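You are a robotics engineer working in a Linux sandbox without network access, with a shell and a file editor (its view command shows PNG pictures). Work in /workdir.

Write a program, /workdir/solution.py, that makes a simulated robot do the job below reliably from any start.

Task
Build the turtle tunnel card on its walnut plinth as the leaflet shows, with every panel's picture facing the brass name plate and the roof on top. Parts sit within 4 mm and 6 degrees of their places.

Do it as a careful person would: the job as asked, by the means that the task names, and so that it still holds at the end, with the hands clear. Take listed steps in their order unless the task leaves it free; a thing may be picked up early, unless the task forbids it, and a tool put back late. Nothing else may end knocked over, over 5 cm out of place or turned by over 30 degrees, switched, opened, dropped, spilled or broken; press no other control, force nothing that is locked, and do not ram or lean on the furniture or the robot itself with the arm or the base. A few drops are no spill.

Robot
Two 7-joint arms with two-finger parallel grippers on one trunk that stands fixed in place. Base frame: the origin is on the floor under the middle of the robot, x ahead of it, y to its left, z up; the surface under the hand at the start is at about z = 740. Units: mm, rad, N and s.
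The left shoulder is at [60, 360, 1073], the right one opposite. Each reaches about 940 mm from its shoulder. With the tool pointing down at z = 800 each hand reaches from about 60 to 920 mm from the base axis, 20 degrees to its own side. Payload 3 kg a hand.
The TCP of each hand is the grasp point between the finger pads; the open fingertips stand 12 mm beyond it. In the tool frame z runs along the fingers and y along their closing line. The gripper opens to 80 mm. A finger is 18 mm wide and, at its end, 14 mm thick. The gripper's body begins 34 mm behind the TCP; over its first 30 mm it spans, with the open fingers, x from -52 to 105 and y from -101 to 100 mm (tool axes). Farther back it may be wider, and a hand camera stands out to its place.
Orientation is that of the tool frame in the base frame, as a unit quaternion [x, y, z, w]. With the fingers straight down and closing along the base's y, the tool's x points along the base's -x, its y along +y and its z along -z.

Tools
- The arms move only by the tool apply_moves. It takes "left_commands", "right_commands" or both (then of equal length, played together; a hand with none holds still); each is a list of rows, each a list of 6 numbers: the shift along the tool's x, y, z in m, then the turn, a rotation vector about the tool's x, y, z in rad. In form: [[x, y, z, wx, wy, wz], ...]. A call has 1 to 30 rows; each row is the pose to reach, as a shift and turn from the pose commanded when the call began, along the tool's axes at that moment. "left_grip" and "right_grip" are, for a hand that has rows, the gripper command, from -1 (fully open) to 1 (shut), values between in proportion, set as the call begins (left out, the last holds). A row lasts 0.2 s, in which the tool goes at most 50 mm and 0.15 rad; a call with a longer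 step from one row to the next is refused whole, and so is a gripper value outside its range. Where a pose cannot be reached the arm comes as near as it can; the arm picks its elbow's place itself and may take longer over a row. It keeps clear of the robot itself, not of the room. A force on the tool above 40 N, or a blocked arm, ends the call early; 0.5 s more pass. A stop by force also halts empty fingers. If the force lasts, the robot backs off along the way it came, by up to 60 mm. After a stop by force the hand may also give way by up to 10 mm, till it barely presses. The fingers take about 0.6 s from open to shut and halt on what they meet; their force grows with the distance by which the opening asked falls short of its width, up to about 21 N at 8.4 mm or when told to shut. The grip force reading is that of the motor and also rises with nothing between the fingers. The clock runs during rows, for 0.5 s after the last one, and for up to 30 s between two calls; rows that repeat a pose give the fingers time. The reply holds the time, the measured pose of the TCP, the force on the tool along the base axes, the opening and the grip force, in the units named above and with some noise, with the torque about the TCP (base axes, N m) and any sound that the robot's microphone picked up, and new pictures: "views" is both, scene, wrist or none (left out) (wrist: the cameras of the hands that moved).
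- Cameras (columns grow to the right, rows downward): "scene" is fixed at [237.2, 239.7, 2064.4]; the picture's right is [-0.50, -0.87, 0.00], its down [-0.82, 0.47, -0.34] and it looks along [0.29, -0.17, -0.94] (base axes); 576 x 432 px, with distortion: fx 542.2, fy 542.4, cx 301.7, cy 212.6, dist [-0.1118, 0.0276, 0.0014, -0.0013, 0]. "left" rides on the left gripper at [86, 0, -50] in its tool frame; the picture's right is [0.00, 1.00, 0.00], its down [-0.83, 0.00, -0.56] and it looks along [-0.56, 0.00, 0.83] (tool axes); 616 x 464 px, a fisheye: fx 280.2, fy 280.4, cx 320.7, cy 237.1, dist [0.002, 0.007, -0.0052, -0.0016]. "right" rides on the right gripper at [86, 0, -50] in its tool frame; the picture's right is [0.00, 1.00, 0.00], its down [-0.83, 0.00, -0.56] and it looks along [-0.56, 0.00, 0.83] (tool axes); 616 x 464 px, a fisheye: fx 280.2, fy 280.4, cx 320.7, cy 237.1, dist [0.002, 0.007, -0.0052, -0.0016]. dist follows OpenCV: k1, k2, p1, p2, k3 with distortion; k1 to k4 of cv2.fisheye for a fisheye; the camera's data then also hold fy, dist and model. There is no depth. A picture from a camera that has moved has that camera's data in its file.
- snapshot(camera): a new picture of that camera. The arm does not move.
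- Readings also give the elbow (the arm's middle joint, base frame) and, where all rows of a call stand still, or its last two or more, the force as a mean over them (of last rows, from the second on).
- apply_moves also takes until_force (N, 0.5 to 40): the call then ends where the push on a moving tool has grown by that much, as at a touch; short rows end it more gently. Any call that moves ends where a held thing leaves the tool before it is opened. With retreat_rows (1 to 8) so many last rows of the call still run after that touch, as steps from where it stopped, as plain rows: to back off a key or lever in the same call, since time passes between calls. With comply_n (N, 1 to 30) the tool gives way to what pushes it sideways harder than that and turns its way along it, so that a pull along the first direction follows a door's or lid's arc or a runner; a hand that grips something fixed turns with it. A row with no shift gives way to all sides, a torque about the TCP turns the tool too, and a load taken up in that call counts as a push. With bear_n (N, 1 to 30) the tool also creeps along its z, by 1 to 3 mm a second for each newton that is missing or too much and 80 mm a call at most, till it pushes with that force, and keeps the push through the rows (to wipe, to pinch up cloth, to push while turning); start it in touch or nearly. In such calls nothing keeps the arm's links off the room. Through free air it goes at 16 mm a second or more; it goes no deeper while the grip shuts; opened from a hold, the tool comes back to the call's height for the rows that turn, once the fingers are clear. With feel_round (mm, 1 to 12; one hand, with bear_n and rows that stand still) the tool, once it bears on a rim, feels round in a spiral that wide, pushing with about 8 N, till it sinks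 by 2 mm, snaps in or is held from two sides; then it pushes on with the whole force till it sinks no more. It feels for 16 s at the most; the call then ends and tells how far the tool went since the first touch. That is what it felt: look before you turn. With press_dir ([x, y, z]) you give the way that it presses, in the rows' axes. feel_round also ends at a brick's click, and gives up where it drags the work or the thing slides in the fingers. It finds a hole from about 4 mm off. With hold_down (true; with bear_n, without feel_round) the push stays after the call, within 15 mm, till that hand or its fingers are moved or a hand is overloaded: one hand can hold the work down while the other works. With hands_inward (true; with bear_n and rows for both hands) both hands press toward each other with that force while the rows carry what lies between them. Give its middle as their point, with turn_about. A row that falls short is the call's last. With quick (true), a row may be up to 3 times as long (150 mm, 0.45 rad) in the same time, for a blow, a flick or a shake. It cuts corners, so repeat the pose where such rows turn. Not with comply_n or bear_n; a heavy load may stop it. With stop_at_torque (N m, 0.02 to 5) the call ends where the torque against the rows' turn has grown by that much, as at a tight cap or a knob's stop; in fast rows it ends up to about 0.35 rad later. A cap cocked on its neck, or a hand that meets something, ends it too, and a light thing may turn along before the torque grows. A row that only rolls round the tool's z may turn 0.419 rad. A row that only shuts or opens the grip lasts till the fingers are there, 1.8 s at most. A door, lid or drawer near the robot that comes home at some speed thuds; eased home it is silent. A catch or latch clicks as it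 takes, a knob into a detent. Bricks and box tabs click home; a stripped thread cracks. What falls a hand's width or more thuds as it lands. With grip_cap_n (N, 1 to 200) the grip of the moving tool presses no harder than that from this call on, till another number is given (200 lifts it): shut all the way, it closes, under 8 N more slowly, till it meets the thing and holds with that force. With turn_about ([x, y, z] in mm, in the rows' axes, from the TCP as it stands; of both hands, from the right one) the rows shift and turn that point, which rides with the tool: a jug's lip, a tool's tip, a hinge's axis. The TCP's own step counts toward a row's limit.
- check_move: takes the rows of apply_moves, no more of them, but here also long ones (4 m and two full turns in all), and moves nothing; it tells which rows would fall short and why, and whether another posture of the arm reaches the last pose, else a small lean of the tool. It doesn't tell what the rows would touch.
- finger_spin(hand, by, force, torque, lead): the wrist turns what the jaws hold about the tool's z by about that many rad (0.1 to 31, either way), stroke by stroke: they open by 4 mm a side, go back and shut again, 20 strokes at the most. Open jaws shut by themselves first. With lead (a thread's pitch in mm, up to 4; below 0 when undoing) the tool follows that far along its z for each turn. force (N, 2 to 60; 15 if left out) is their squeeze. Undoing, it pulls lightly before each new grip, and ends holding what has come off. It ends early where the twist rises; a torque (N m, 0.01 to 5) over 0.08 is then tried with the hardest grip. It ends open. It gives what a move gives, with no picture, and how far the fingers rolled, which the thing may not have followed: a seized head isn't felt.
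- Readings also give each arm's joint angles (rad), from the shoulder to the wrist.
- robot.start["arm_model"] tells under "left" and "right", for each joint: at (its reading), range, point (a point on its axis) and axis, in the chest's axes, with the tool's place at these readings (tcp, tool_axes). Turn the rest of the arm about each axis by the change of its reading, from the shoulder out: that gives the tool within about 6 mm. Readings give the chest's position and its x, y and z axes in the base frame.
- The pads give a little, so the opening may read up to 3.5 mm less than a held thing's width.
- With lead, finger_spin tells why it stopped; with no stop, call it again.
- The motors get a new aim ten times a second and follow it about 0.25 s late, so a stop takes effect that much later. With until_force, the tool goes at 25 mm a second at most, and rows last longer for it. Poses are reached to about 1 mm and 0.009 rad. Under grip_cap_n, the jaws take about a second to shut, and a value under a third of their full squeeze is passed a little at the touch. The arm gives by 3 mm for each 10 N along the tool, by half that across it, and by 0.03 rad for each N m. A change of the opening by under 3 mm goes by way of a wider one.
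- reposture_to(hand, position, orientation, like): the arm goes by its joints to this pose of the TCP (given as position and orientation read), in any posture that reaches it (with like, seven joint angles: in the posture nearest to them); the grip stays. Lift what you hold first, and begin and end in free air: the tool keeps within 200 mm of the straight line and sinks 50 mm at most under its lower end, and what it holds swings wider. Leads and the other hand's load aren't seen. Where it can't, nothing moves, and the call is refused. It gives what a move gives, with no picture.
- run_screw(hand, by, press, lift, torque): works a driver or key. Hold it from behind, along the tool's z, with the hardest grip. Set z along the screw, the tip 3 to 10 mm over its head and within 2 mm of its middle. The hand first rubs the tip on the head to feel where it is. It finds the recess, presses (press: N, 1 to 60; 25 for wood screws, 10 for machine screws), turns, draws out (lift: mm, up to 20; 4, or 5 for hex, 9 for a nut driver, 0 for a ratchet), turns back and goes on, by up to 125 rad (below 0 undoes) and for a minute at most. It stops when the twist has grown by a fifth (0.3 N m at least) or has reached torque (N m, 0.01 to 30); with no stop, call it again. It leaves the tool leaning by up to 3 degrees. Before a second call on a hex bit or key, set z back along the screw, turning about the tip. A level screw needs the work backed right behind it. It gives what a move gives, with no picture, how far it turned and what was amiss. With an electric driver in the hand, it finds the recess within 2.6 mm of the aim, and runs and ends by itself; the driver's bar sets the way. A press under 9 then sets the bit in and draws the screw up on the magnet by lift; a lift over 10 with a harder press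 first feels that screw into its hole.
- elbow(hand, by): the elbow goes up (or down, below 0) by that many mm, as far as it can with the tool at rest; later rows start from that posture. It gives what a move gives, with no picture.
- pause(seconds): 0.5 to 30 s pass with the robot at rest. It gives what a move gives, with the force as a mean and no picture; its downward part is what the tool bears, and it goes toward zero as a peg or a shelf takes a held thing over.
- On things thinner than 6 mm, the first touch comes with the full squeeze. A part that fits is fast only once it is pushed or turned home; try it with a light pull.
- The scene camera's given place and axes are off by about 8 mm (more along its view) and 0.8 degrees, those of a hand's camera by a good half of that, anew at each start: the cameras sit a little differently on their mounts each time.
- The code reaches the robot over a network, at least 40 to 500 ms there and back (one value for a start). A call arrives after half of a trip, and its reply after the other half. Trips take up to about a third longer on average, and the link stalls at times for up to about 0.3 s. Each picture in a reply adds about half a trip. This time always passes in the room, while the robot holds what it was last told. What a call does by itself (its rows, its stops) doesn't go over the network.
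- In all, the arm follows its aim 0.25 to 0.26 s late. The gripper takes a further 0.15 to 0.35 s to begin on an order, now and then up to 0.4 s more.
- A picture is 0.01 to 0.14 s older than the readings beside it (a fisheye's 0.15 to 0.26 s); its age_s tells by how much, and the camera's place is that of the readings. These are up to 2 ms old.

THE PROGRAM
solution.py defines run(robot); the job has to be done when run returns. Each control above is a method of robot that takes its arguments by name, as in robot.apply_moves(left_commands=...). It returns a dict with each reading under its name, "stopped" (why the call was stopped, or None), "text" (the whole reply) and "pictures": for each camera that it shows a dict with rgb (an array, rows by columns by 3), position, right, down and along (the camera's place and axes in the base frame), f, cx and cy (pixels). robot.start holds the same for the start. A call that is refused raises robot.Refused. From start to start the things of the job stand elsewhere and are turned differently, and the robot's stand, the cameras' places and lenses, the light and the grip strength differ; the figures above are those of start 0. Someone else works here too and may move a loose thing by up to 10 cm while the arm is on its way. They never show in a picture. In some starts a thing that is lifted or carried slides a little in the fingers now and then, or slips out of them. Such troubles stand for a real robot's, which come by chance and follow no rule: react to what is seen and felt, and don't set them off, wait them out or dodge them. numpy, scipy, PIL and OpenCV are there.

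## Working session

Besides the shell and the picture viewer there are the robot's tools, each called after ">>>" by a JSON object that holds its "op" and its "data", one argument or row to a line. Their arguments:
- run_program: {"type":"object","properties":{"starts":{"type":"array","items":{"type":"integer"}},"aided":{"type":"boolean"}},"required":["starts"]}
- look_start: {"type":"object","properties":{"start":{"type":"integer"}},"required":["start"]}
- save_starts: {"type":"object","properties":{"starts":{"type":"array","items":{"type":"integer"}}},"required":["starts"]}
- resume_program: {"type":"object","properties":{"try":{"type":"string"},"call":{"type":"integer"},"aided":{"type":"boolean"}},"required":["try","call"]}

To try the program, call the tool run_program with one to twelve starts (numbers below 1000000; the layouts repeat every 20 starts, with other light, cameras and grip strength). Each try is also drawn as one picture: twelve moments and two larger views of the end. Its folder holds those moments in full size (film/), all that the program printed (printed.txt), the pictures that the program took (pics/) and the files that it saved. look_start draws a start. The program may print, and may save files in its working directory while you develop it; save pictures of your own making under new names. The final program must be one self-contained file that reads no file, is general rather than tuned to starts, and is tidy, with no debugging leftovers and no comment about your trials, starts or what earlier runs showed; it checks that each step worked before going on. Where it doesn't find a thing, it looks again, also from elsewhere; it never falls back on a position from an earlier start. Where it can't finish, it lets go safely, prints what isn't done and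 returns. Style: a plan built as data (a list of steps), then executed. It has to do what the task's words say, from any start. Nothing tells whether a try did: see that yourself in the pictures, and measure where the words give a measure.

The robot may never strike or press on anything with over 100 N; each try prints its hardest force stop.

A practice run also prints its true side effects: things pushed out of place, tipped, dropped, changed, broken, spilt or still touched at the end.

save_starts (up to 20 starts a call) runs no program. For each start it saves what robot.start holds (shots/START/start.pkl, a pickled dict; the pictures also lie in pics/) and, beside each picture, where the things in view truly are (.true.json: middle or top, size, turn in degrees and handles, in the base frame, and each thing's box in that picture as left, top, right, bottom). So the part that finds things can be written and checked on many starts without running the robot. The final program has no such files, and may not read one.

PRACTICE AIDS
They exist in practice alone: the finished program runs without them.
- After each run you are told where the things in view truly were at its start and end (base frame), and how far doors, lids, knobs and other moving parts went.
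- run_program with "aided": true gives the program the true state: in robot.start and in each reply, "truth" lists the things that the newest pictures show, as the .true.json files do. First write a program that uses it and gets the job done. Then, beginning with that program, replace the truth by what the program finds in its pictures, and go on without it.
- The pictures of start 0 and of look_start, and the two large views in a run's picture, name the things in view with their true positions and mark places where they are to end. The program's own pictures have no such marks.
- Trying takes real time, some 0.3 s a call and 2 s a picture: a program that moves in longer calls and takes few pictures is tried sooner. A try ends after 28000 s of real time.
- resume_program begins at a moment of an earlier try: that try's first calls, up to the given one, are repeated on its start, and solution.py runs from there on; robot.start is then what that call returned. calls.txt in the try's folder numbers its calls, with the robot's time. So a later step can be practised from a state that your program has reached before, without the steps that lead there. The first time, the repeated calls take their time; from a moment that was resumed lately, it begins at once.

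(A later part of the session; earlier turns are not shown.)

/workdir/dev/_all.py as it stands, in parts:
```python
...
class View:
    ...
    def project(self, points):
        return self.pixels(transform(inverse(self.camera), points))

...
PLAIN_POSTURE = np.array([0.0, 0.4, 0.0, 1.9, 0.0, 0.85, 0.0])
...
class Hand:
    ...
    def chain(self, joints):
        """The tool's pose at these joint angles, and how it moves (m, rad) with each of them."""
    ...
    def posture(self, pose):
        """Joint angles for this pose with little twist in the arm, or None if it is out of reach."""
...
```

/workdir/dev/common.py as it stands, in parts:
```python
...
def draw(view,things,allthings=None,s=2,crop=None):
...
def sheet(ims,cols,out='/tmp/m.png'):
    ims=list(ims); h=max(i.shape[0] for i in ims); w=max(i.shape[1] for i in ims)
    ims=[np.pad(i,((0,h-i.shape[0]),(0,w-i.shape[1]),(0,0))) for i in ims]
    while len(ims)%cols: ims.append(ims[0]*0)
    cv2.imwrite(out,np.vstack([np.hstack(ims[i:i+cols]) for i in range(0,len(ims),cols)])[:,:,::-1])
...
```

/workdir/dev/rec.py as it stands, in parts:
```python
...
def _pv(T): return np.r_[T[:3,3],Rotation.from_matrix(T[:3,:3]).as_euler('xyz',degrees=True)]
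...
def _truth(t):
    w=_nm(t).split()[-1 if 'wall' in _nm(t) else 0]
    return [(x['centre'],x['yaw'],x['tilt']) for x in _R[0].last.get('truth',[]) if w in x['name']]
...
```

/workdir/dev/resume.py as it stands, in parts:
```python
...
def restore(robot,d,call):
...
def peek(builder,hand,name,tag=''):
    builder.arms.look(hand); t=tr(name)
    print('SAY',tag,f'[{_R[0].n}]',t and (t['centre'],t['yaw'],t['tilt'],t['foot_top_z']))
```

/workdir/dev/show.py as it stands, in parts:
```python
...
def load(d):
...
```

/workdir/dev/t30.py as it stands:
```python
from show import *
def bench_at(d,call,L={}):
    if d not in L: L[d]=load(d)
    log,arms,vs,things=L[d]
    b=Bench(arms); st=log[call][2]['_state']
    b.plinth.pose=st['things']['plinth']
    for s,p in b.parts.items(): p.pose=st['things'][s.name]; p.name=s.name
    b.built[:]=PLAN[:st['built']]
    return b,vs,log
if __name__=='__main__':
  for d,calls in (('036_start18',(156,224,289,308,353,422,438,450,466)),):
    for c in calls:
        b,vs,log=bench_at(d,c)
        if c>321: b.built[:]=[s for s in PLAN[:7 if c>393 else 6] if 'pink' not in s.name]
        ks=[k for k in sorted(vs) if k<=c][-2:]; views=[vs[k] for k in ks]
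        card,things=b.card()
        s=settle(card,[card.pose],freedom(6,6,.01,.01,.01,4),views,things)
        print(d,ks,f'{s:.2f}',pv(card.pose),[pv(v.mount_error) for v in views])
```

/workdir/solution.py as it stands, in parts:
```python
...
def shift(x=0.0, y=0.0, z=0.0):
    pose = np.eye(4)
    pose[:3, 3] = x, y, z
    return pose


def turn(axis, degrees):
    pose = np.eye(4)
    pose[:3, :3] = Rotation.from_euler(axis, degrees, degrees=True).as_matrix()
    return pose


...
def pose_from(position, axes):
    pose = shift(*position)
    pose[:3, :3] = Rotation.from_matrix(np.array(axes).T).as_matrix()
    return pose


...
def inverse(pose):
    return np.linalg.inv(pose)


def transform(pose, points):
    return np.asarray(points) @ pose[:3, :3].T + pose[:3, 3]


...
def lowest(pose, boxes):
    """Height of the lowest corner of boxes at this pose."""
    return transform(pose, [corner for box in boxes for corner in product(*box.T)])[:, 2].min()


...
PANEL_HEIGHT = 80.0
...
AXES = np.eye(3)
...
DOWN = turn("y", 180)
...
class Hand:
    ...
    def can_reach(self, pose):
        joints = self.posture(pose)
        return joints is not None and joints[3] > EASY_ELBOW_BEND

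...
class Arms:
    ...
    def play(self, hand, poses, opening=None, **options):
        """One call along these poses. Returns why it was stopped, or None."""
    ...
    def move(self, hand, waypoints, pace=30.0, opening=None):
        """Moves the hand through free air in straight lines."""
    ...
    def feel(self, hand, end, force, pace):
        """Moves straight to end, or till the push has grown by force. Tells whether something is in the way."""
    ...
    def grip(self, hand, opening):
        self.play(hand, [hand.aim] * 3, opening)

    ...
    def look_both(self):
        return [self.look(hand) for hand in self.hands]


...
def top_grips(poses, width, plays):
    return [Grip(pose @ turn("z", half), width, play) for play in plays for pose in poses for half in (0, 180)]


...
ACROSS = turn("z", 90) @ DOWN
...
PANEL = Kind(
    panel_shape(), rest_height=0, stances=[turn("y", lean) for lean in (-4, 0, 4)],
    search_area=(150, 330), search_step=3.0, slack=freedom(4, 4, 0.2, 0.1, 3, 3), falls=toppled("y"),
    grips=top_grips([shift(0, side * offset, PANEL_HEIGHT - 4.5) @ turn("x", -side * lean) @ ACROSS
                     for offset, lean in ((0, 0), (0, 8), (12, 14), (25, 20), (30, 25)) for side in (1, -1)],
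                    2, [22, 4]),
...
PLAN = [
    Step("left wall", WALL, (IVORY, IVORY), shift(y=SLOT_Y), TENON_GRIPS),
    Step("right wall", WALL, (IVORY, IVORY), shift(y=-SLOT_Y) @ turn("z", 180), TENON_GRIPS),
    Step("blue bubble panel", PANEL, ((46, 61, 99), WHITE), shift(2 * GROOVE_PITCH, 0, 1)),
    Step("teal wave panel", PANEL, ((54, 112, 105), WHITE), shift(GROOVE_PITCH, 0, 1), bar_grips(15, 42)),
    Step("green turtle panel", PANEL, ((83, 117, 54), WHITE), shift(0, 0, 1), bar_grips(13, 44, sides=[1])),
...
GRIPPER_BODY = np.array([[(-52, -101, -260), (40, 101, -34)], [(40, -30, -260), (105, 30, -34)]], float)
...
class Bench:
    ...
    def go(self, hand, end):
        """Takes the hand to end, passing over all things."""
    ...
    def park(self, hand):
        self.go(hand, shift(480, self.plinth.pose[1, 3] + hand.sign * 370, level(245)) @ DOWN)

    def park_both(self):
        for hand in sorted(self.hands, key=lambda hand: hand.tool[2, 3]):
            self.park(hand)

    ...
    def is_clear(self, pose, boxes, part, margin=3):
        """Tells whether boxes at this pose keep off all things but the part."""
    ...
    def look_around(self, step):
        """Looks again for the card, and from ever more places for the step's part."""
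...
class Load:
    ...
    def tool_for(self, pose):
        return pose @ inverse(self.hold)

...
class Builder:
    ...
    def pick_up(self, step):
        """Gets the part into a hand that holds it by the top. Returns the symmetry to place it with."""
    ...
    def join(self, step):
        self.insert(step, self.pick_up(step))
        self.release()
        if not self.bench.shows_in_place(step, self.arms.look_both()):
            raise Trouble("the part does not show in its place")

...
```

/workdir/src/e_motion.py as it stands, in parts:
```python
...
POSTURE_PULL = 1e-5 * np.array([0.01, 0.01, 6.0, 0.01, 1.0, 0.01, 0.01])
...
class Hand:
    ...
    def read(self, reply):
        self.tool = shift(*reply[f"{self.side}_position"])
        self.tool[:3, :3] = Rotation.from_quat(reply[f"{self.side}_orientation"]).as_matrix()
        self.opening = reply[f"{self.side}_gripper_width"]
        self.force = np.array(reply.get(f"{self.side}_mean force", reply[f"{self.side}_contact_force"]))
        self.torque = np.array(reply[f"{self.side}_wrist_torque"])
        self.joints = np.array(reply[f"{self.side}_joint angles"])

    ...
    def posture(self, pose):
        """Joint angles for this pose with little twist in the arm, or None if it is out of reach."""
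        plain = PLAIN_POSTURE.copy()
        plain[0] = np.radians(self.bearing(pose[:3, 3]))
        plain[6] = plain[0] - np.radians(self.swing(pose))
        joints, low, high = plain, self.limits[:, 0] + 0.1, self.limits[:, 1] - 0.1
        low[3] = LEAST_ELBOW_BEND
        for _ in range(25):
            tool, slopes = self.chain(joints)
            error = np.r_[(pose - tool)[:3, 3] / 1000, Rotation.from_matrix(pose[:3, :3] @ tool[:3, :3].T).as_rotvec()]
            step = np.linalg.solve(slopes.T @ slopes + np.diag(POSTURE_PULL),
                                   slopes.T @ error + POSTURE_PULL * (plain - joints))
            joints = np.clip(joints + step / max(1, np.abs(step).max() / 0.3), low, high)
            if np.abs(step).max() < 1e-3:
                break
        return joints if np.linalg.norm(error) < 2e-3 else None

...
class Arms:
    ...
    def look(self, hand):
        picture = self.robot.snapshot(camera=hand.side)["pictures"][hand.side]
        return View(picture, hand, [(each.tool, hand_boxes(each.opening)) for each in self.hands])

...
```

```bash
cd /workdir; sed -n '/== blue/,$p' runs/037_start28/trace.txt | cut -c1-190; echo; grep -n "settle\|TROUBLE\|==\|measure" runs/037_start27/trace.txt | sed -n '/== teal/,$p' | cut -c1-190
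```

```text
== blue bubble panel [88 t=174.7 cpu=72] left [  0.    0.   75.5 180.    0.   90. ] 22
   [97] settle blue bubbl [ -2.35 232.88 -23.1   -0.04  -3.84  -0.33] sup 0.91 col 0.63 moved [0.67 0.45]
   [99 t=197.8] left at [677.7 261.6 825.6] F [-0.2  0.1 -0.3] w 24.1 
   [100 t=200.0] left at [677.7 261.6 825.7] F [-0.4 -0.5  0.7] w 1.7 
   [102 t=204.6] left at [694.  176.4 959.3] F [-0.5 -1.6 -0.7] w 0.2 STOP stopped in row 10 (left hand): the held thing left the tool; the commanded pose is now the
   [102] NOTE: heard: thud
   [102] TROUBLE a move was stopped: stopped in row 10 (left hand): the held thing left the tool; the commanded pose is now the measured one
blue bubble panel: a move was stopped: stopped in row 10 (left hand): the held thing left the tool; the commanded pose is now the measured one.
   [117] settle card       [688.51  29.92 773.5   -0.    -0.     0.23] sup 0.89 col 0.54 moved [1.72 0.32]
   [117] measure blue bubbl [36.19  0.07  2.28  0.17  0.63  0.03] sup 0.26 moved [1.3  0.66] col 0.00 plinth [688.51  29.92   0.23]
   [127] settle blue bubbl [-11.84 230.82 -22.58   0.66  -8.91  -5.66] sup 0.27 col 0.25 moved [360.44  10.54]
   [127] settle blue bubbl [  -6.56  231.88   -9.45 -177.67  -80.13  177.61] sup 0.97 col 0.86 moved [362.1   99.86] c [641.62 261.63 757.2 ] [([642.0, 262.0, 759.0], -90.0, 100)]
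   [127] TROUBLE no grip gets at the part
blue bubble panel: no grip gets at the part.
   [139] settle card       [687.46  30.25 773.5   -0.    -0.     0.57] sup 0.89 col 0.53 moved [1.1  0.35]
   [139] measure blue bubbl [36.21  0.    1.47  0.2   0.3  -0.25] sup 0.22 moved [0.52 0.45] col 0.00 plinth [687.46  30.25   0.57]
   [149] settle blue bubbl [ -35.62 -161.77  -22.98    0.13   -3.89   -1.98] sup 0.57 col 0.46 moved [17.96  1.98]
   [149] settle blue bubbl [  -3.11  231.35   -9.12  178.92  -80.52 -179.34] sup 0.98 col 0.89 moved [376.79  95.48] c [642.58 261.47 757.79] [([642.0, 262.0, 759.0], -90.0, 100)]
   [149] TROUBLE no grip gets at the part
blue bubble panel: no grip gets at the part.
   [160] settle card       [687.86  29.71 773.5   -0.    -0.     0.43] sup 0.89 col 0.53 moved [0.68 0.14]
   [160] measure blue bubbl [36.32 -0.12  2.36  0.18  0.73 -0.02] sup 0.31 moved [1.41 0.76] col 0.00 plinth [687.86  29.71   0.43]
   [170] settle blue bubbl [ -36.63 -158.08  -23.05    0.05   -6.73   -0.5 ] sup 0.67 col 0.54 moved [1.12 2.77]
   [170] settle blue bubbl [  -4.21  231.8    -9.35  179.12  -80.51 -179.39] sup 0.98 col 0.89 moved [392.33  95.49] c [642.46 261.37 757.54] [([642.0, 262.0, 759.0], -90.0, 100)]
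   [170] TROUBLE no grip gets at the part
blue bubble panel: no grip gets at the part.
   [173] TROUBLE the blue bubble panel could not be placed
Stopped, as the blue bubble panel could not be placed. Not in place: blue bubble panel, teal wave panel, green turtle panel, pink coral panel, cream window panel, roof.

43:== teal wave panel [123 t=205.2 cpu=69] right [  0.    0.   75.5 180.    0.  -90. ] 22
44:   [133] settle teal wave  [  13.91 -231.69  -23.21    0.03   -4.21   -0.56] sup 0.96 col 0.74 moved [0.5  0.18]
47:   [140] measure teal wave  [ 16.45  -0.47 109.64   0.25  -0.09  -0.21] sup 0.83 moved [0.86 0.03] col 0.47 plinth [637.15  30.35   0.56]
48:   [143] measure teal wave  [19.85 -2.04 87.2  -0.32  0.05 -0.26] sup 0.79 moved [0.53 0.08] col 0.48 plinth [637.02  30.71   0.6 ]
52:   [152] measure teal wave  [18.26 -0.84  1.17 -0.18  0.1  -0.14] sup 0.84 moved [0.21 0.21] col 0.78 plinth [637.16  30.86   0.58]
53:== green turtle panel [152 t=253.5 cpu=71] left [  0.    0.   75.5 180.    0.   90. ] 22
54:   [162] settle green turt [ 88.71 231.53 -23.24  -0.03  -4.69  -0.13] sup 0.95 col 0.72 moved [0.85 0.06]
59:   [167] TROUBLE a move was stopped: stopped in row 15 (left hand): the held thing left the tool; the commanded pose is now the measured one
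60:green turtle panel: a move was stopped: stopped in row 15 (left hand): the held thing left the tool; the commanded pose is now the measured one.
61:   [184] settle card       [638.06  29.98 773.49  -0.    -0.     0.42] sup 0.87 col 0.54 moved [1.26 0.15]
62:   [184] measure green turt [-0.21 -0.    0.44  0.46 -0.58 -0.18] sup 0.31 moved [0.6  0.76] col 0.04 plinth [638.06  29.98   0.42]
63:   [195] settle green turt [-45.85   9.25 -23.13  -0.02   1.02  -0.57] sup 0.59 col 0.12 moved [9.86 1.17]
64:   [195] settle green turt [  53.65  149.09   -7.18 -125.39  -88.39  119.87] sup 0.99 col 0.92 moved [167.07  91.01] c [650.77 183.01 765.65] [([650.0, 183.0, 765.0], -95.0, 91)]
65:== green turtle panel [195 t=325.4 cpu=122] left [  4.   48.5  44.    0.   84.  180. ] 8
66:   [203] settle green turt [  53.8   149.32   -7.64 -117.46  -88.54  111.97] sup 0.99 col 0.92 moved [0.53 0.26] c [650.91 183.22 765.38] [([650.0, 183.0, 765.0], -95.0, 91)]
69:   [214] settle green turt [-109.7   -12.33  146.05   -0.05  -10.18   80.1 ] sup 0.87 col 0.61 moved [0.32 1.11] c [527.26   9.88 958.91] [([527.0, 10.0, 959.0], -10.0, 10)]
72:   [230] measure green turt [  0.12  -0.33 103.66   0.01   0.06   0.  ] sup 0.85 moved [5.86 0.12] col 0.53 plinth [637.57  30.4    0.49]
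73:   [233] measure green turt [ 0.71 -0.94 88.05  0.17  0.06 -0.02] sup 0.82 moved [0.66 0.16] col 0.51 plinth [637.56  30.83   0.53]
77:   [242] measure green turt [-0.06 -1.    1.22 -0.07 -0.33 -0.38] sup 0.84 moved [0.33 0.38] col 0.79 plinth [637.7   31.14   0.58]
78:== pink coral panel [242 t=441.8 cpu=129] left [  0.    0.   75.5 180.    0.   90. ] 22
79:   [252] settle pink coral [-92.32 233.07 -23.04   0.01  -6.09   0.08] sup 0.88 col 0.66 moved [1.19 0.72]
82:   [259] measure pink coral [-18.86  -0.92 108.69   0.26  -0.16   0.03] sup 0.88 moved [0.56 0.14] col 0.54 plinth [637.28  31.     0.62]
83:   [262] measure pink coral [-18.3   -0.41  86.88   0.03   0.16  -0.44] sup 0.88 moved [0.31 0.07] col 0.54 plinth [637.59  30.73   0.52]
87:   [271] measure pink coral [-18.5    0.07   2.42  -0.    -0.58   0.88] sup 0.37 moved [1.47 1.3 ] col 0.68 plinth [637.59  30.73   0.52]
88:   [271] TROUBLE the part does not show in its place
90:   [284] settle card       [640.08  29.31 773.49  -0.    -0.     1.72] sup 0.79 col 0.59 moved [2.87 1.2 ]
91:   [284] measure pink coral [-18.44  -0.05   0.61  -0.     0.12  -0.31] sup 0.87 moved [0.46 0.22] col 0.78 plinth [640.29  29.41   1.85]
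92:== cream window panel [284 t=507.1 cpu=136] right [  0.    0.   75.5 180.    0.  -90. ] 22
93:   [292] settle cream wind [  75.68 -233.85  -23.13    0.04   -5.88   -2.06] sup 0.98 col 0.61 moved [0.48 0.77]
96:   [299] measure cream wind [-35.57   1.01 107.9    0.3   -0.13   0.18] sup 0.83 moved [0.83 0.04] col 0.53 plinth [640.49  29.71   1.78]
97:   [302] measure cream wind [-37.43  -1.08  87.97   0.24  -0.14   0.21] sup 0.85 moved [0.6  0.06] col 0.52 plinth [640.48  29.9    1.75]
101:   [311] measure cream wind [-37.02  -0.95   0.99  -0.19   0.42  -0.24] sup 0.86 moved [0.04 0.6 ] col 0.90 plinth [641.19  30.09   1.51]
102:== roof [311 t=554.7 cpu=139] right [  0.    0.   20.5 180.    0.   90. ] 26
103:   [316] settle roof       [-164.53 -170.74  -24.47   -2.85    5.28  146.9 ] sup 0.90 col 0.76 moved [1.81 0.49] c [ 480.92 -144.92  751.99] [([480.0, -145.0, 762.0], -121.0, 6)]
106:   [323] measure roof       [  0.69  -1.28 115.32  -0.35   0.23 179.97] sup 0.84 moved [1.02 0.52] col 0.69 plinth [641.66  30.55   1.25]
107:   [326] measure roof       [   0.08   -1.2    98.59   -0.17   -0.18 -179.52] sup 0.80 moved [0.35 0.06] col 0.64 plinth [641.81  30.8    1.22]
111:   [335] measure roof       [-0.27  0.14 82.98  0.01  0.16 -0.12] sup 0.74 moved [1.2  0.33] col 0.67 plinth [642.43  30.2    1.14]
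```

View /workdir/runs/037_start28/film.png

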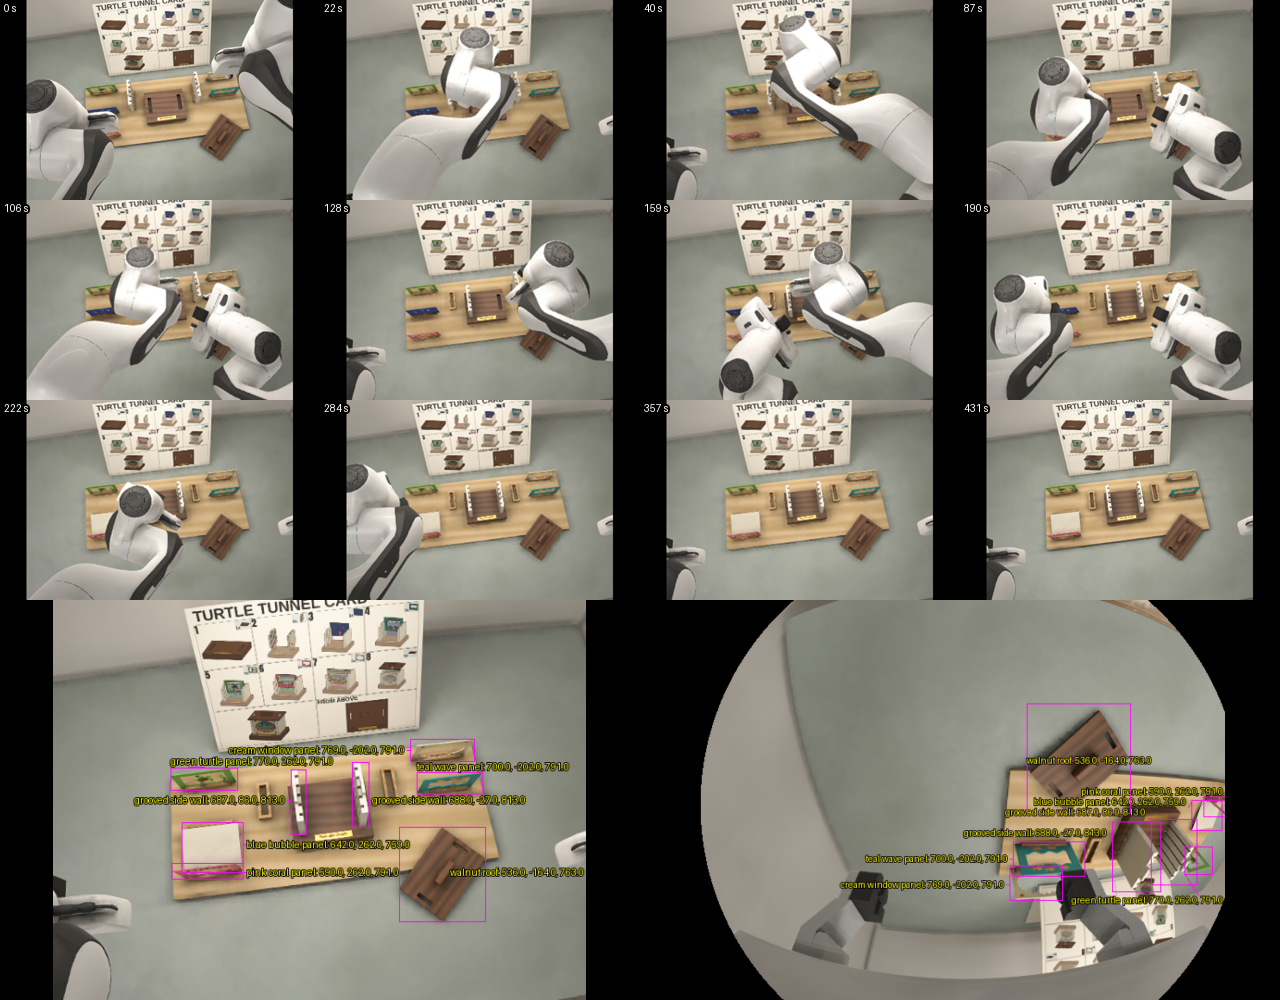

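```bash
cd /workdir/dev; python - <<'E'
from show import *
log,arms,vs,things=load('037_start28')
for t in vs[127].truth: print(t)
print(sorted(vs)[-30:])
ks=[k for k in sorted(vs) if k<=127][-4:]
ims=[]
for k in ks:
    v=vs[k]; c=v.project(np.array([[642,262,759.]]))[0].astype(int)
    x0,y0=max(c[0]-130,0),max(c[1]-110,0)
    ims.append(draw(v,[],s=3,crop=(x0,y0,x0+260,y0+220)))
sheet(ims,2)
E
```

```text
{'name': 'grooved side wall', 'centre': [687.0, 86.0, 813.0], 'size': [12.0, 96.0, 108.0], 'yaw': -89.0, 'tilt': 0, 'foot_top_z': [759.0, 867.0]}
{'name': 'grooved side wall', 'centre': [688.0, -27.0, 813.0], 'size': [12.0, 96.0, 108.0], 'yaw': 90.0, 'tilt': 0, 'foot_top_z': [759.0, 867.0]}
{'name': 'cream window panel', 'centre': [769.0, -202.0, 791.0], 'size': [110.0, 2.0, 80.0], 'yaw': -90.0, 'tilt': 4, 'foot_top_z': [751.0, 831.0]}
{'name': 'pink coral panel', 'centre': [590.0, 262.0, 791.0], 'size': [110.0, 2.0, 80.0], 'yaw': -90.0, 'tilt': 4, 'foot_top_z': [751.0, 831.0]}
{'name': 'green turtle panel', 'centre': [770.0, 262.0, 791.0], 'size': [110.0, 2.0, 80.0], 'yaw': -90.0, 'tilt': 4, 'foot_top_z': [751.0, 831.0]}
{'name': 'teal wave panel', 'centre': [700.0, -202.0, 791.0], 'size': [110.0, 2.0, 80.0], 'yaw': -90.0, 'tilt': 4, 'foot_top_z': [751.0, 831.0]}
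{'name': 'blue bubble panel', 'centre': [642.0, 262.0, 759.0], 'size': [110.0, 2.0, 80.0], 'yaw': -90.0, 'tilt': 100, 'foot_top_z': [751.0, 766.0]}
{'name': 'walnut roof', 'centre': [536.0, -164.0, 763.0], 'size': [144.0, 100.0, 27.0], 'yaw': 136.0, 'tilt': 6, 'foot_top_z': [740.0, 786.0]}
{'name': 'walnut plinth', 'centre': [680.0, 30.0, 763.0], 'size': [150.0, 121.0, 24.0], 'yaw': -89.0, 'tilt': 0, 'foot_top_z': [751.0, 775.0]}
{'name': 'tunnel card board', 'centre': [677.0, 30.0, 752.0], 'size': [620.0, 250.0, 25.0], 'yaw': -90.0, 'tilt': 0, 'foot_top_z': [740.0, 765.0]}
{'name': 'tunnel card leaflet', 'centre': [942.0, 30.0, 873.0], 'size': [420.0, 193.0, 265.0], 'yaw': -90.0, 'tilt': 0, 'foot_top_z': [740.0, 1005.0]}
[58, 59, 63, 69, 75, 76, 78, 79, 87, 88, 92, 97, 112, 117, 121, 123, 125, 127, 134, 139, 143, 145, 147, 149, 155, 160, 164, 166, 168, 170]
```

View /tmp/m.png

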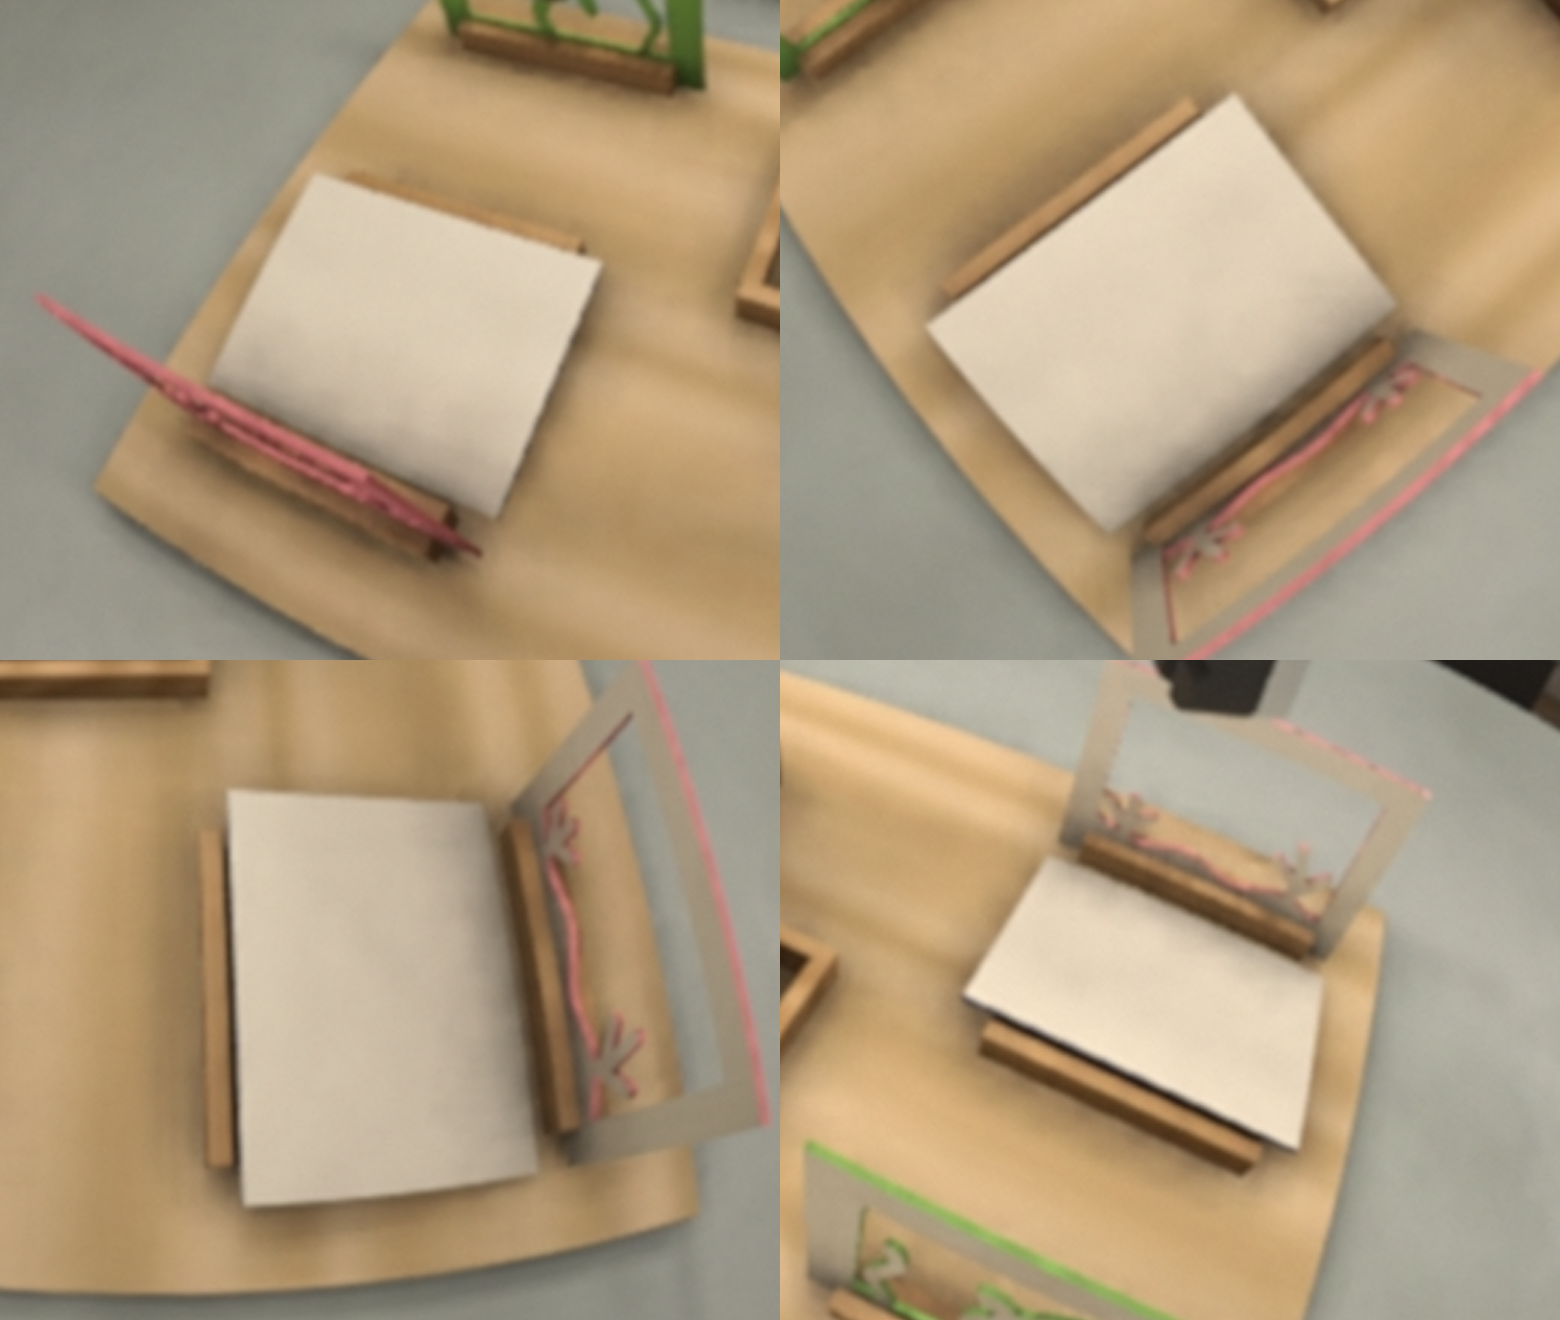

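```bash
cd /workdir; cat > dev/x21.py <<'E'
def _run(robot):
    B=restore(robot,'037_start28',88); b=B.bench
    b.built[:]=PLAN[:2]
    step=PLAN[2]
    deep=replace(PANEL,grips=top_grips([shift(0,0,PANEL_HEIGHT-17)@ACROSS],2,[22]))
    object.__setattr__(step,'kind',deep)
    try: B.join(step); print('SAY done',_R[0].n)
    except Trouble: b.arms.look_both()
E
cat src/*.py dev/rec.py dev/resume.py dev/x21.py > solution.py
```

```text
(no output)
```

>>> {"op": "resume_program", "data": {
  "try": "037_start28",
  "call": 88,
  "aided": true
}}

```text
start 28: the program ran to its end; ended at 200 s after 17 calls; force stops 0; side effects: none; picture: runs/038_start28/film.png
truly, at the start (base frame, mm): grooved side wall middle [722.0, 154.0, 805.0], turned -90.0 degrees; grooved side wall middle [722.0, -94.0, 805.0], turned 90.0 degrees; cream window panel middle [769.0, -202.0, 791.0], turned -90.0 degrees; pink coral panel middle [590.0, 262.0, 791.0], turned -90.0 degrees; green turtle panel middle [770.0, 262.0, 791.0], turned -90.0 degrees; teal wave panel middle [700.0, -202.0, 791.0], turned -90.0 degrees; blue bubble panel middle [680.0, 262.0, 791.0], turned -90.0 degrees; walnut roof middle [536.0, -164.0, 763.0], turned 136.0 degrees; walnut plinth middle [679.0, 30.0, 763.0], turned -90.0 degrees; tunnel card board middle [677.0, 30.0, 752.0], turned -90.0 degrees
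truly, at the end (base frame, mm): grooved side wall middle [687.0, 86.0, 813.0], turned -90.0 degrees; grooved side wall middle [688.0, -27.0, 813.0], turned 90.0 degrees; cream window panel middle [769.0, -202.0, 791.0], turned -90.0 degrees; pink coral panel middle [590.0, 262.0, 791.0], turned -90.0 degrees; green turtle panel middle [770.0, 262.0, 791.0], turned -90.0 degrees; teal wave panel middle [700.0, -202.0, 791.0], turned -90.0 degrees; blue bubble panel middle [641.0, 263.0, 759.0], turned -90.0 degrees; walnut roof middle [536.0, -164.0, 763.0], turned 136.0 degrees; walnut plinth middle [680.0, 30.0, 763.0], turned -90.0 degrees; tunnel card board middle [677.0, 30.0, 752.0], turned -90.0 degrees; tunnel card leaflet middle [942.0, 30.0, 873.0], turned -90.0 degrees
[15] TROUBLE a move was stopped: stopped in row 10 (left hand): the held thing left the to
```

```bash
cd /workdir; cat > dev/x22.py <<'E'
def _run(robot):
    B=restore(robot,'037_start28',128); b=B.bench; arms=B.arms; hand=arms.hands[0]
    b.built[:]=PLAN[:2]
    step=PLAN[2]; part=b.parts[step]
    print('SAY pose',_pv(part.pose))
    tau,w,L=30,50,110
    edge=transform(part.pose,(0,55,17))
    u=part.pose[:3,1]*(1,1,0); u/=np.linalg.norm(u)
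    F=pose_from(edge,[np.cross(u,AXES[2]),u,AXES[2]])      # y outward, z up
    R=turn('x',-tau)@turn('z',180)@DOWN
    side=1 if (R[:3,1]@AXES[1])>0 else -1
    def tool(out,up): return F@shift(0,out,up)@R@shift(0,-side*w/2,-12)     # pad's tip at (out, up)
    print('SAY tool',_pv(tool(0,0)),hand.can_reach(tool(0,0)),b.is_clear(tool(2,-4),GRIPPER_BODY,part),lowest(tool(2,-4),GRIPPER_BODY))
    b.park(arms.hands[1])
    b.go(hand,tool(6,130)); arms.grip(hand,w); arms.move(hand,[tool(6,15)])
    hit=arms.feel(hand,tool(6,-12),3,1.5)
    low=(inverse(F)@hand.tool@shift(0,side*w/2,12))[2,3]
    print('SAY touch',hit,low,edge,hand.force); low+=1.0
    arms.move(hand,[tool(6,low)]); peek(B,hand,'blue','down')
    arms.move(hand,[tool(-6,low)],pace=3); peek(B,hand,'blue','push')
    h0=edge[2]-751
    def arc(th):
        h=L*np.sin(np.radians(th)); return tool(-6-L*(1-np.cos(np.radians(th)))-0.15*h,low+h)
    for ths in ((4,8),(14,20),(27,34),(40,45)):
        arms.move(hand,[arc(t) for t in ths],pace=4); peek(B,hand,'blue',f'th{ths}')
    arms.move(hand,[hand.aim@shift(z=8)],pace=3); peek(B,hand,'blue','deeper')
    arms.play(hand,[hand.aim@shift(y=side*w/2*k/4) for k in (0,1,2,3,4,4,4,4)],0); peek(B,hand,'blue',f'shut {hand.opening}')
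    arms.move(hand,[shift(z=50)@hand.aim],pace=8); peek(B,hand,'blue',f'lift {hand.opening}')
E
cat src/*.py dev/rec.py dev/resume.py dev/x22.py > solution.py
```

```text
(no output)
```

>>> {"op": "resume_program", "data": {
  "try": "037_start28",
  "call": 128,
  "aided": true
}}

```text
start 28: the program ran to its end; ended at 279 s after 1 calls; force stops 0; side effects: none; picture: runs/039_start28/film.png
truly, at the start (base frame, mm): grooved side wall middle [722.0, 154.0, 805.0], turned -90.0 degrees; grooved side wall middle [722.0, -94.0, 805.0], turned 90.0 degrees; cream window panel middle [769.0, -202.0, 791.0], turned -90.0 degrees; pink coral panel middle [590.0, 262.0, 791.0], turned -90.0 degrees; green turtle panel middle [770.0, 262.0, 791.0], turned -90.0 degrees; teal wave panel middle [700.0, -202.0, 791.0], turned -90.0 degrees; blue bubble panel middle [680.0, 262.0, 791.0], turned -90.0 degrees; walnut roof middle [536.0, -164.0, 763.0], turned 136.0 degrees; walnut plinth middle [679.0, 30.0, 763.0], turned -90.0 degrees; tunnel card board middle [677.0, 30.0, 752.0], turned -90.0 degrees
truly, at the end (base frame, mm): grooved side wall middle [687.0, 88.0, 813.0], turned -90.0 degrees; grooved side wall middle [688.0, -29.0, 813.0], turned 90.0 degrees; cream window panel middle [769.0, -202.0, 791.0], turned -90.0 degrees; pink coral panel middle [590.0, 262.0, 791.0], turned -90.0 degrees; green turtle panel middle [770.0, 262.0, 791.0], turned -90.0 degrees; teal wave panel middle [700.0, -202.0, 791.0], turned -90.0 degrees; blue bubble panel middle [723.0, 30.0, 865.0], turned -90.0 degrees; walnut roof middle [536.0, -164.0, 763.0], turned 136.0 degrees; walnut plinth middle [680.0, 30.0, 763.0], turned -90.0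 degrees; tunnel card board middle [677.0, 30.0, 752.0], turned -90.0 degrees; tunnel card leaflet middle [942.0, 30.0, 873.0], turned -90.0 degrees
SAY pose [ 681.02  261.77  764.05 -177.66  -80.13  177.83]
SAY tool [664.18 301.06 783.64 150.     0.     0.13] False False 758.587957614449
[1] TROUBLE the left hand cannot reach far enough
Stopped CRASH Trouble('the left hand cannot reach far enough')
```

```bash
cd /workdir; ls runs/039_start28; sed -n '98,108p' runs/037_start28/calls.txt | cut -c1-200; echo; sed -n '98,108p;126,132p' runs/039_start28/calls.txt | cut -c1-200; cat runs/039_start28/trace.txt | head -20
```

```text
calls.txt
film
film.png
log.pkl
printed.txt
solution.py
start0.pkl
trace.txt
98 194.7 s apply_moves
99 197.8 s apply_moves
100 200.0 s apply_moves
101 201.9 s apply_moves
102 204.6 s apply_moves
103 206.6 s apply_moves
104 208.6 s apply_moves
105 210.7 s apply_moves
106 213.2 s reposture_to
107 215.8 s reposture_to
108 217.8 s apply_moves

98 188.3 s apply_moves
99 191.5 s apply_moves
100 193.7 s apply_moves
101 195.5 s apply_moves
102 199.2 s apply_moves
103 201.1 s apply_moves
104 203.0 s apply_moves
105 205.2 s apply_moves
106 207.6 s reposture_to
107 210.5 s reposture_to
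108 212.3 s apply_moves
126 244.7 s reposture_to
127 244.8 s snapshot
128 277.5 s reposture_to
129 278.8 s pause
SAY pose [ 681.02  261.77  764.05 -177.66  -80.13  177.83]
SAY tool [664.18 301.06 783.64 150.     0.     0.13] False False 758.587957614449
   [1] TROUBLE the left hand cannot reach far enough
Traceback (most recent call last):
  File "solution.py", line 1360, in run
    try: _run(_R[0])
         ~~~~^^^^^^^
  File "solution.py", line 1409, in _run
    b.go(hand,tool(6,130)); arms.grip(hand,w); arms.move(hand,[tool(6,15)])
    ~~~~^^^^^^^^^^^^^^^^^^
  File "solution.py", line 820, in go
    self.arms.travel(hand, last)
    ~~~~~~~~~~~~~~~~^^^^^^^^^^^^
  File "solution.py", line 632, in travel
    raise Trouble(f"the {hand.side} hand cannot reach far enough")
<run_path>.Trouble: the left hand cannot reach far enough

Stopped CRASH Trouble('the left hand cannot reach far enough')
```

View /workdir/runs/039_start28/film.png

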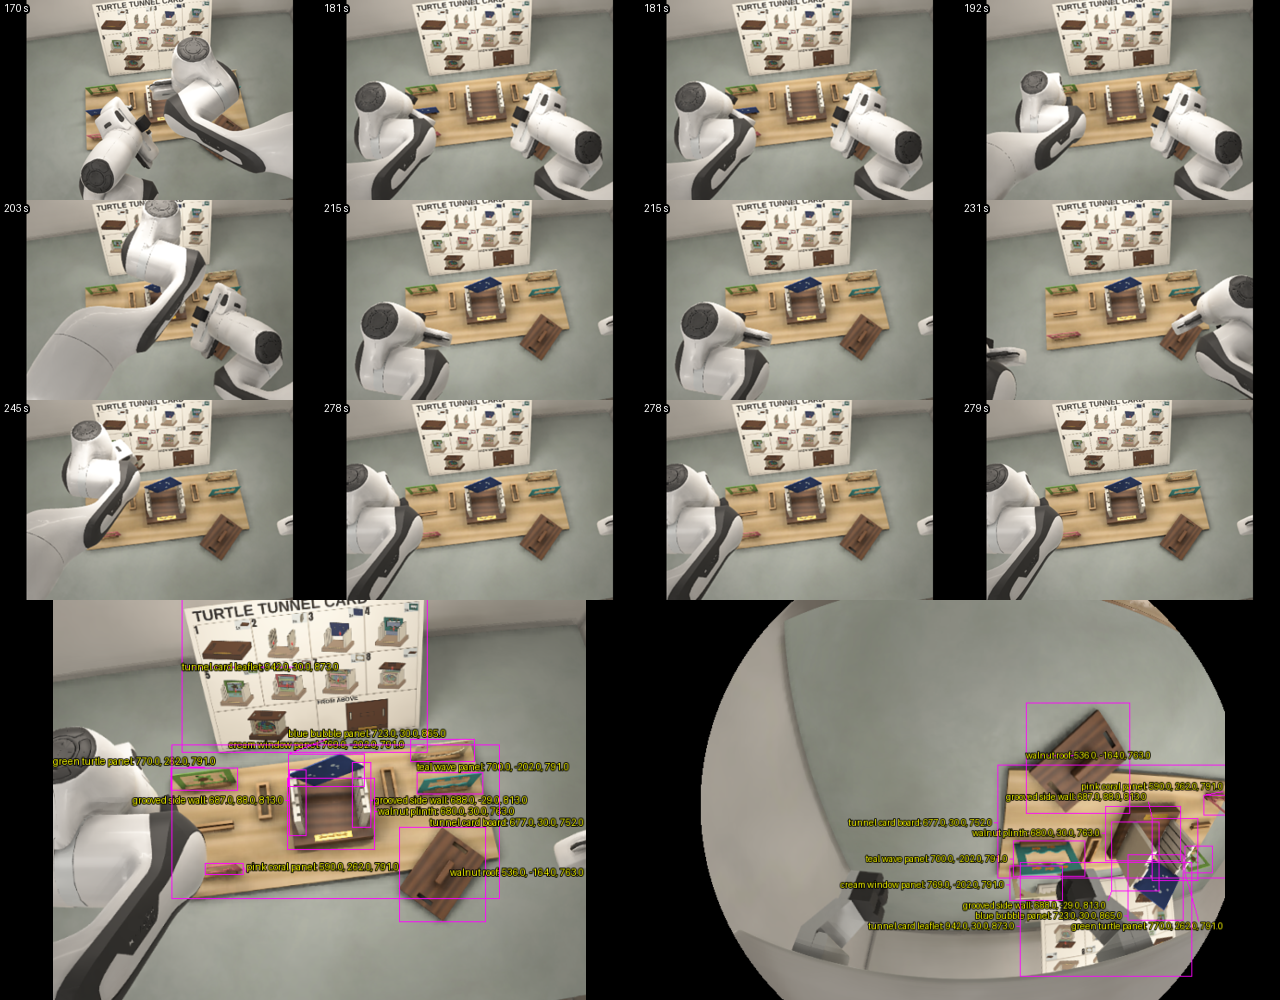

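```bash
cd /workdir/dev; cat > t32.py <<'E'
from t30 import *
from scipy.optimize import least_squares
b,vs,log=bench_at('037_start28',128)
hand=b.hands[0]; print(hand.limits.T)
def ik(pose,seed):
    def f(q):
        t=hand.chain(q)[0]
        return np.r_[(pose-t)[:3,3]/1000,Rotation.from_matrix(pose[:3,:3]@t[:3,:3].T).as_rotvec(),1e-3*(q-seed)]
    r=least_squares(f,np.clip(seed,hand.limits[:,0]+.11,hand.limits[:,1]-.11),bounds=(hand.limits[:,0]+.1,hand.limits[:,1]-.1)); return r.x,np.linalg.norm(r.fun[:6])
for y in (301,240):
 for tau in (30,15,0):
  for sw in (0,180):
    pose=shift(664,y,784)@turn('x',-tau)@turn('z',sw)@DOWN
    print(y,tau,sw,hand.posture(pose))
    if sw:
      for j7 in (-2.7,2.7):
        s=PLAIN_POSTURE.copy(); s[6]=j7; print('     ',*ik(pose,s))
E
python t32.py; grep -n "== blue" ../runs/036_start16/trace.txt; sed -n '35,44p' ../runs/036_start16/trace.txt | cut -c1-150
```

```text
[[-2.86 -1.73 -2.86  0.1  -2.86 -0.58 -3.65]
 [ 2.86  1.73  2.86  3.04  2.86  3.12  2.08]]
301 30 0 [-0.09  0.67  0.1   1.92  0.75  0.71 -0.63]
301 30 180 None
      [-0.47  0.74  0.5   1.95  0.35  0.59 -3.53] 3.780973886007112e-06
      [ 0.8   0.98 -0.94  2.08  1.57  1.25  1.98] 0.11361017985689115
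301 15 0 [-0.01  0.64  0.07  1.97  0.42  0.56 -0.31]
301 15 180 [-0.01  0.64  0.07  1.97  0.42  0.56 -3.45]
      [-0.25  0.66  0.31  1.98  0.14  0.52 -3.26] 2.497776962519201e-06
      [ 0.93  1.03 -0.99  2.17  1.57  1.05  1.98] 0.1550644013302196
301 0 0 [ 0.1   0.63 -0.    1.98 -0.    0.53  0.1 ]
301 0 180 [ 0.1   0.63  0.    1.98  0.    0.53 -3.04]
      [ 0.    0.63  0.09  1.98 -0.11  0.54 -2.97] 1.2728831137752416e-06
      [ 1.01  1.07 -0.98  2.24  1.57  0.82  1.98] 0.20142079201377378
240 30 0 [ 0.01  0.67  0.11  1.92  0.8   0.66 -0.57]
240 30 180 None
      [-0.41  0.76  0.55  1.96  0.32  0.52 -3.42] 3.715536554576601e-06
      [ 0.76  0.85 -0.74  2.13  1.57  1.04  1.98] 0.13920277918933918
240 15 0 [ 0.09  0.65  0.08  1.95  0.42  0.54 -0.21]
240 15 180 [ 0.09  0.65  0.08  1.95  0.42  0.54 -3.35]
      [-0.16  0.68  0.32  1.97  0.12  0.5  -3.16] 2.180266570892024e-06
      [ 0.85  0.87 -0.75  2.2   1.57  0.8   1.98] 0.18521870000330035
240 0 0 [ 0.2   0.65 -0.    1.94 -0.    0.55  0.2 ]
240 0 180 [ 0.2   0.65  0.    1.94  0.    0.55 -2.95]
      [ 0.1   0.65  0.1   1.94 -0.11  0.55 -2.87] 1.1151266196588377e-06
      [ 0.83  0.86 -0.61  2.26  1.57  0.45  1.98] 0.23382436797377293
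35:== blue bubble panel [98 t=159.9 cpu=46] left [  0.    0.   75.5 180.    0.   90. ] 22
== blue bubble panel [98 t=159.9 cpu=46] left [  0.    0.   75.5 180.    0.   90. ] 22
   [108] settle blue bubbl [ -4.52 232.07 -23.6    0.05  -3.32   0.39] sup 0.97 col 0.78 moved [0.31 0.13]
   [110 t=180.6] left at [679.1 212.  827.1] F [-0.1 -0.8 -0.1] w 24.6 
   [111 t=182.2] left at [679.  212.  827.2] F [-0.6 -0.5  0.6] w 1.7 
   [115] measure blue bubbl [ 36.76   1.35 109.08   0.16  -0.47   0.1 ] sup 0.87 moved [0.54 0.04] col 0.58 plinth [686.19 -20.04  -0.29]
   [118] measure blue bubbl [37.42  0.97 88.72 -0.17 -0.01  0.12] sup 0.85 moved [0.14 0.02] col 0.56 plinth [686.28 -20.41  -0.31]
   [120 t=194.9] left at [724.1 -19.8 928.3] F [-0.6 -0.6 -0.9] w 1.7 
   [121 t=199.7] left at [721.8 -19.9 859.2] F [0.3 0.3 0.4] w 1.7 
   [122 t=202.1] left at [722.5 -20.9 851.4] F [ 0.3 -0.9  1.6] w 1.7 
   [127] measure blue bubbl [35.98  0.56 -0.81  0.16  0.    0.04] sup 0.88 moved [1.81 0.19] col 0.69 plinth [686.67 -20.33  -0.35]
```

```bash
cd /workdir; python - <<'E'
def sub(f,a,b,n=1):
    s=open(f).read(); assert s.count(a)>=1,(f,a); open(f,'w').write(s.replace(a,b) if n==0 else s.replace(a,b,n))
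sub('src/e_motion.py','''            step = np.linalg.solve(slopes.T @ slopes + np.diag(POSTURE_PULL),
                                   slopes.T @ error + POSTURE_PULL * (plain - joints))
''','''            free = (low < joints) & (joints < high)
            slopes = slopes * free
            step = np.linalg.solve(slopes.T @ slopes + np.diag(POSTURE_PULL),
                                   slopes.T @ error + POSTURE_PULL * (plain - joints) * free)
''')
E
cd dev; python t32.py | grep -v "^  "; cd ..
cat > dev/x23.py <<'E'
def _run(robot):
    B=restore(robot,'036_start16',98); b=B.bench; arms=B.arms
    b.built[:]=PLAN[:2]
    step=PLAN[2]; part=b.parts[step]
    B.pick_up(step); load=B.load; hand=load.hand
    home=b.plinth.pose@shift(-4,232,-23)
    arms.move(hand,[load.tool_for(home@shift(-3,0,19)@turn('y',-22))],pace=5)
    arms.grip(hand,60); arms.move(hand,[shift(z=50)@hand.aim]); B.load=None
    b.look_around(step); b.park_both(); arms.look(hand)
    print('SAY',_R[0].n,_truth(part),_pv(part.pose))
E
cat src/*.py dev/rec.py dev/resume.py dev/x23.py > solution.py
```

```text
[[-2.86 -1.73 -2.86  0.1  -2.86 -0.58 -3.65]
 [ 2.86  1.73  2.86  3.04  2.86  3.12  2.08]]
301 30 0 [-0.09  0.67  0.1   1.92  0.75  0.71 -0.63]
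301 30 180 [-0.45  0.73  0.47  1.95  0.39  0.6  -3.55]
301 15 0 [-0.01  0.64  0.07  1.97  0.42  0.56 -0.31]
301 15 180 [-0.01  0.64  0.07  1.97  0.42  0.56 -3.45]
301 0 0 [ 0.1   0.63 -0.    1.98 -0.    0.53  0.1 ]
301 0 180 [ 0.1   0.63  0.    1.98  0.    0.53 -3.04]
240 30 0 [ 0.01  0.67  0.11  1.92  0.8   0.66 -0.57]
240 30 180 [-0.26  0.71  0.4   1.94  0.52  0.56 -3.55]
240 15 0 [ 0.09  0.65  0.08  1.95  0.42  0.54 -0.21]
240 15 180 [ 0.09  0.65  0.08  1.95  0.42  0.54 -3.35]
240 0 0 [ 0.2   0.65 -0.    1.94 -0.    0.55  0.2 ]
240 0 180 [ 0.2   0.65  0.    1.94  0.    0.55 -2.95]
```

>>> {"op": "resume_program", "data": {
  "try": "036_start16",
  "call": 98,
  "aided": true
}}

```text
start 16: the program ran to its end; ended at 256 s after 40 calls; force stops 0; side effects: none; picture: runs/040_start16/film.png
truly, at the start (base frame, mm): grooved side wall middle [722.0, 104.0, 805.0], turned -90.0 degrees; grooved side wall middle [722.0, -144.0, 805.0], turned 90.0 degrees; cream window panel middle [770.0, -252.0, 791.0], turned -90.0 degrees; pink coral panel middle [589.0, 212.0, 791.0], turned -90.0 degrees; green turtle panel middle [770.0, 212.0, 791.0], turned -90.0 degrees; teal wave panel middle [700.0, -252.0, 791.0], turned -90.0 degrees; blue bubble panel middle [680.0, 212.0, 791.0], turned -90.0 degrees; walnut roof middle [587.0, -310.0, 764.0], turned -161.0 degrees; walnut plinth middle [680.0, -20.0, 763.0], turned -90.0 degrees; tunnel card board middle [677.0, -20.0, 752.0], turned -90.0 degrees
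truly, at the end (base frame, mm): grooved side wall middle [687.0, 37.0, 813.0], turned -90.0 degrees; grooved side wall middle [687.0, -76.0, 813.0], turned 90.0 degrees; cream window panel middle [770.0, -252.0, 791.0], turned -90.0 degrees; pink coral panel middle [589.0, 212.0, 791.0], turned -90.0 degrees; green turtle panel middle [770.0, 212.0, 791.0], turned -90.0 degrees; teal wave panel middle [700.0, -252.0, 791.0], turned -90.0 degrees; blue bubble panel middle [642.0, 213.0, 759.0], turned -90.0 degrees; walnut roof middle [587.0, -310.0, 764.0], turned -161.0 degrees
SAY 40 [([642.0, 213.0, 759.0], -90.0, 99)] [ 681.41  213.21  764.84  177.67  -80.31 -177.5 ]
```

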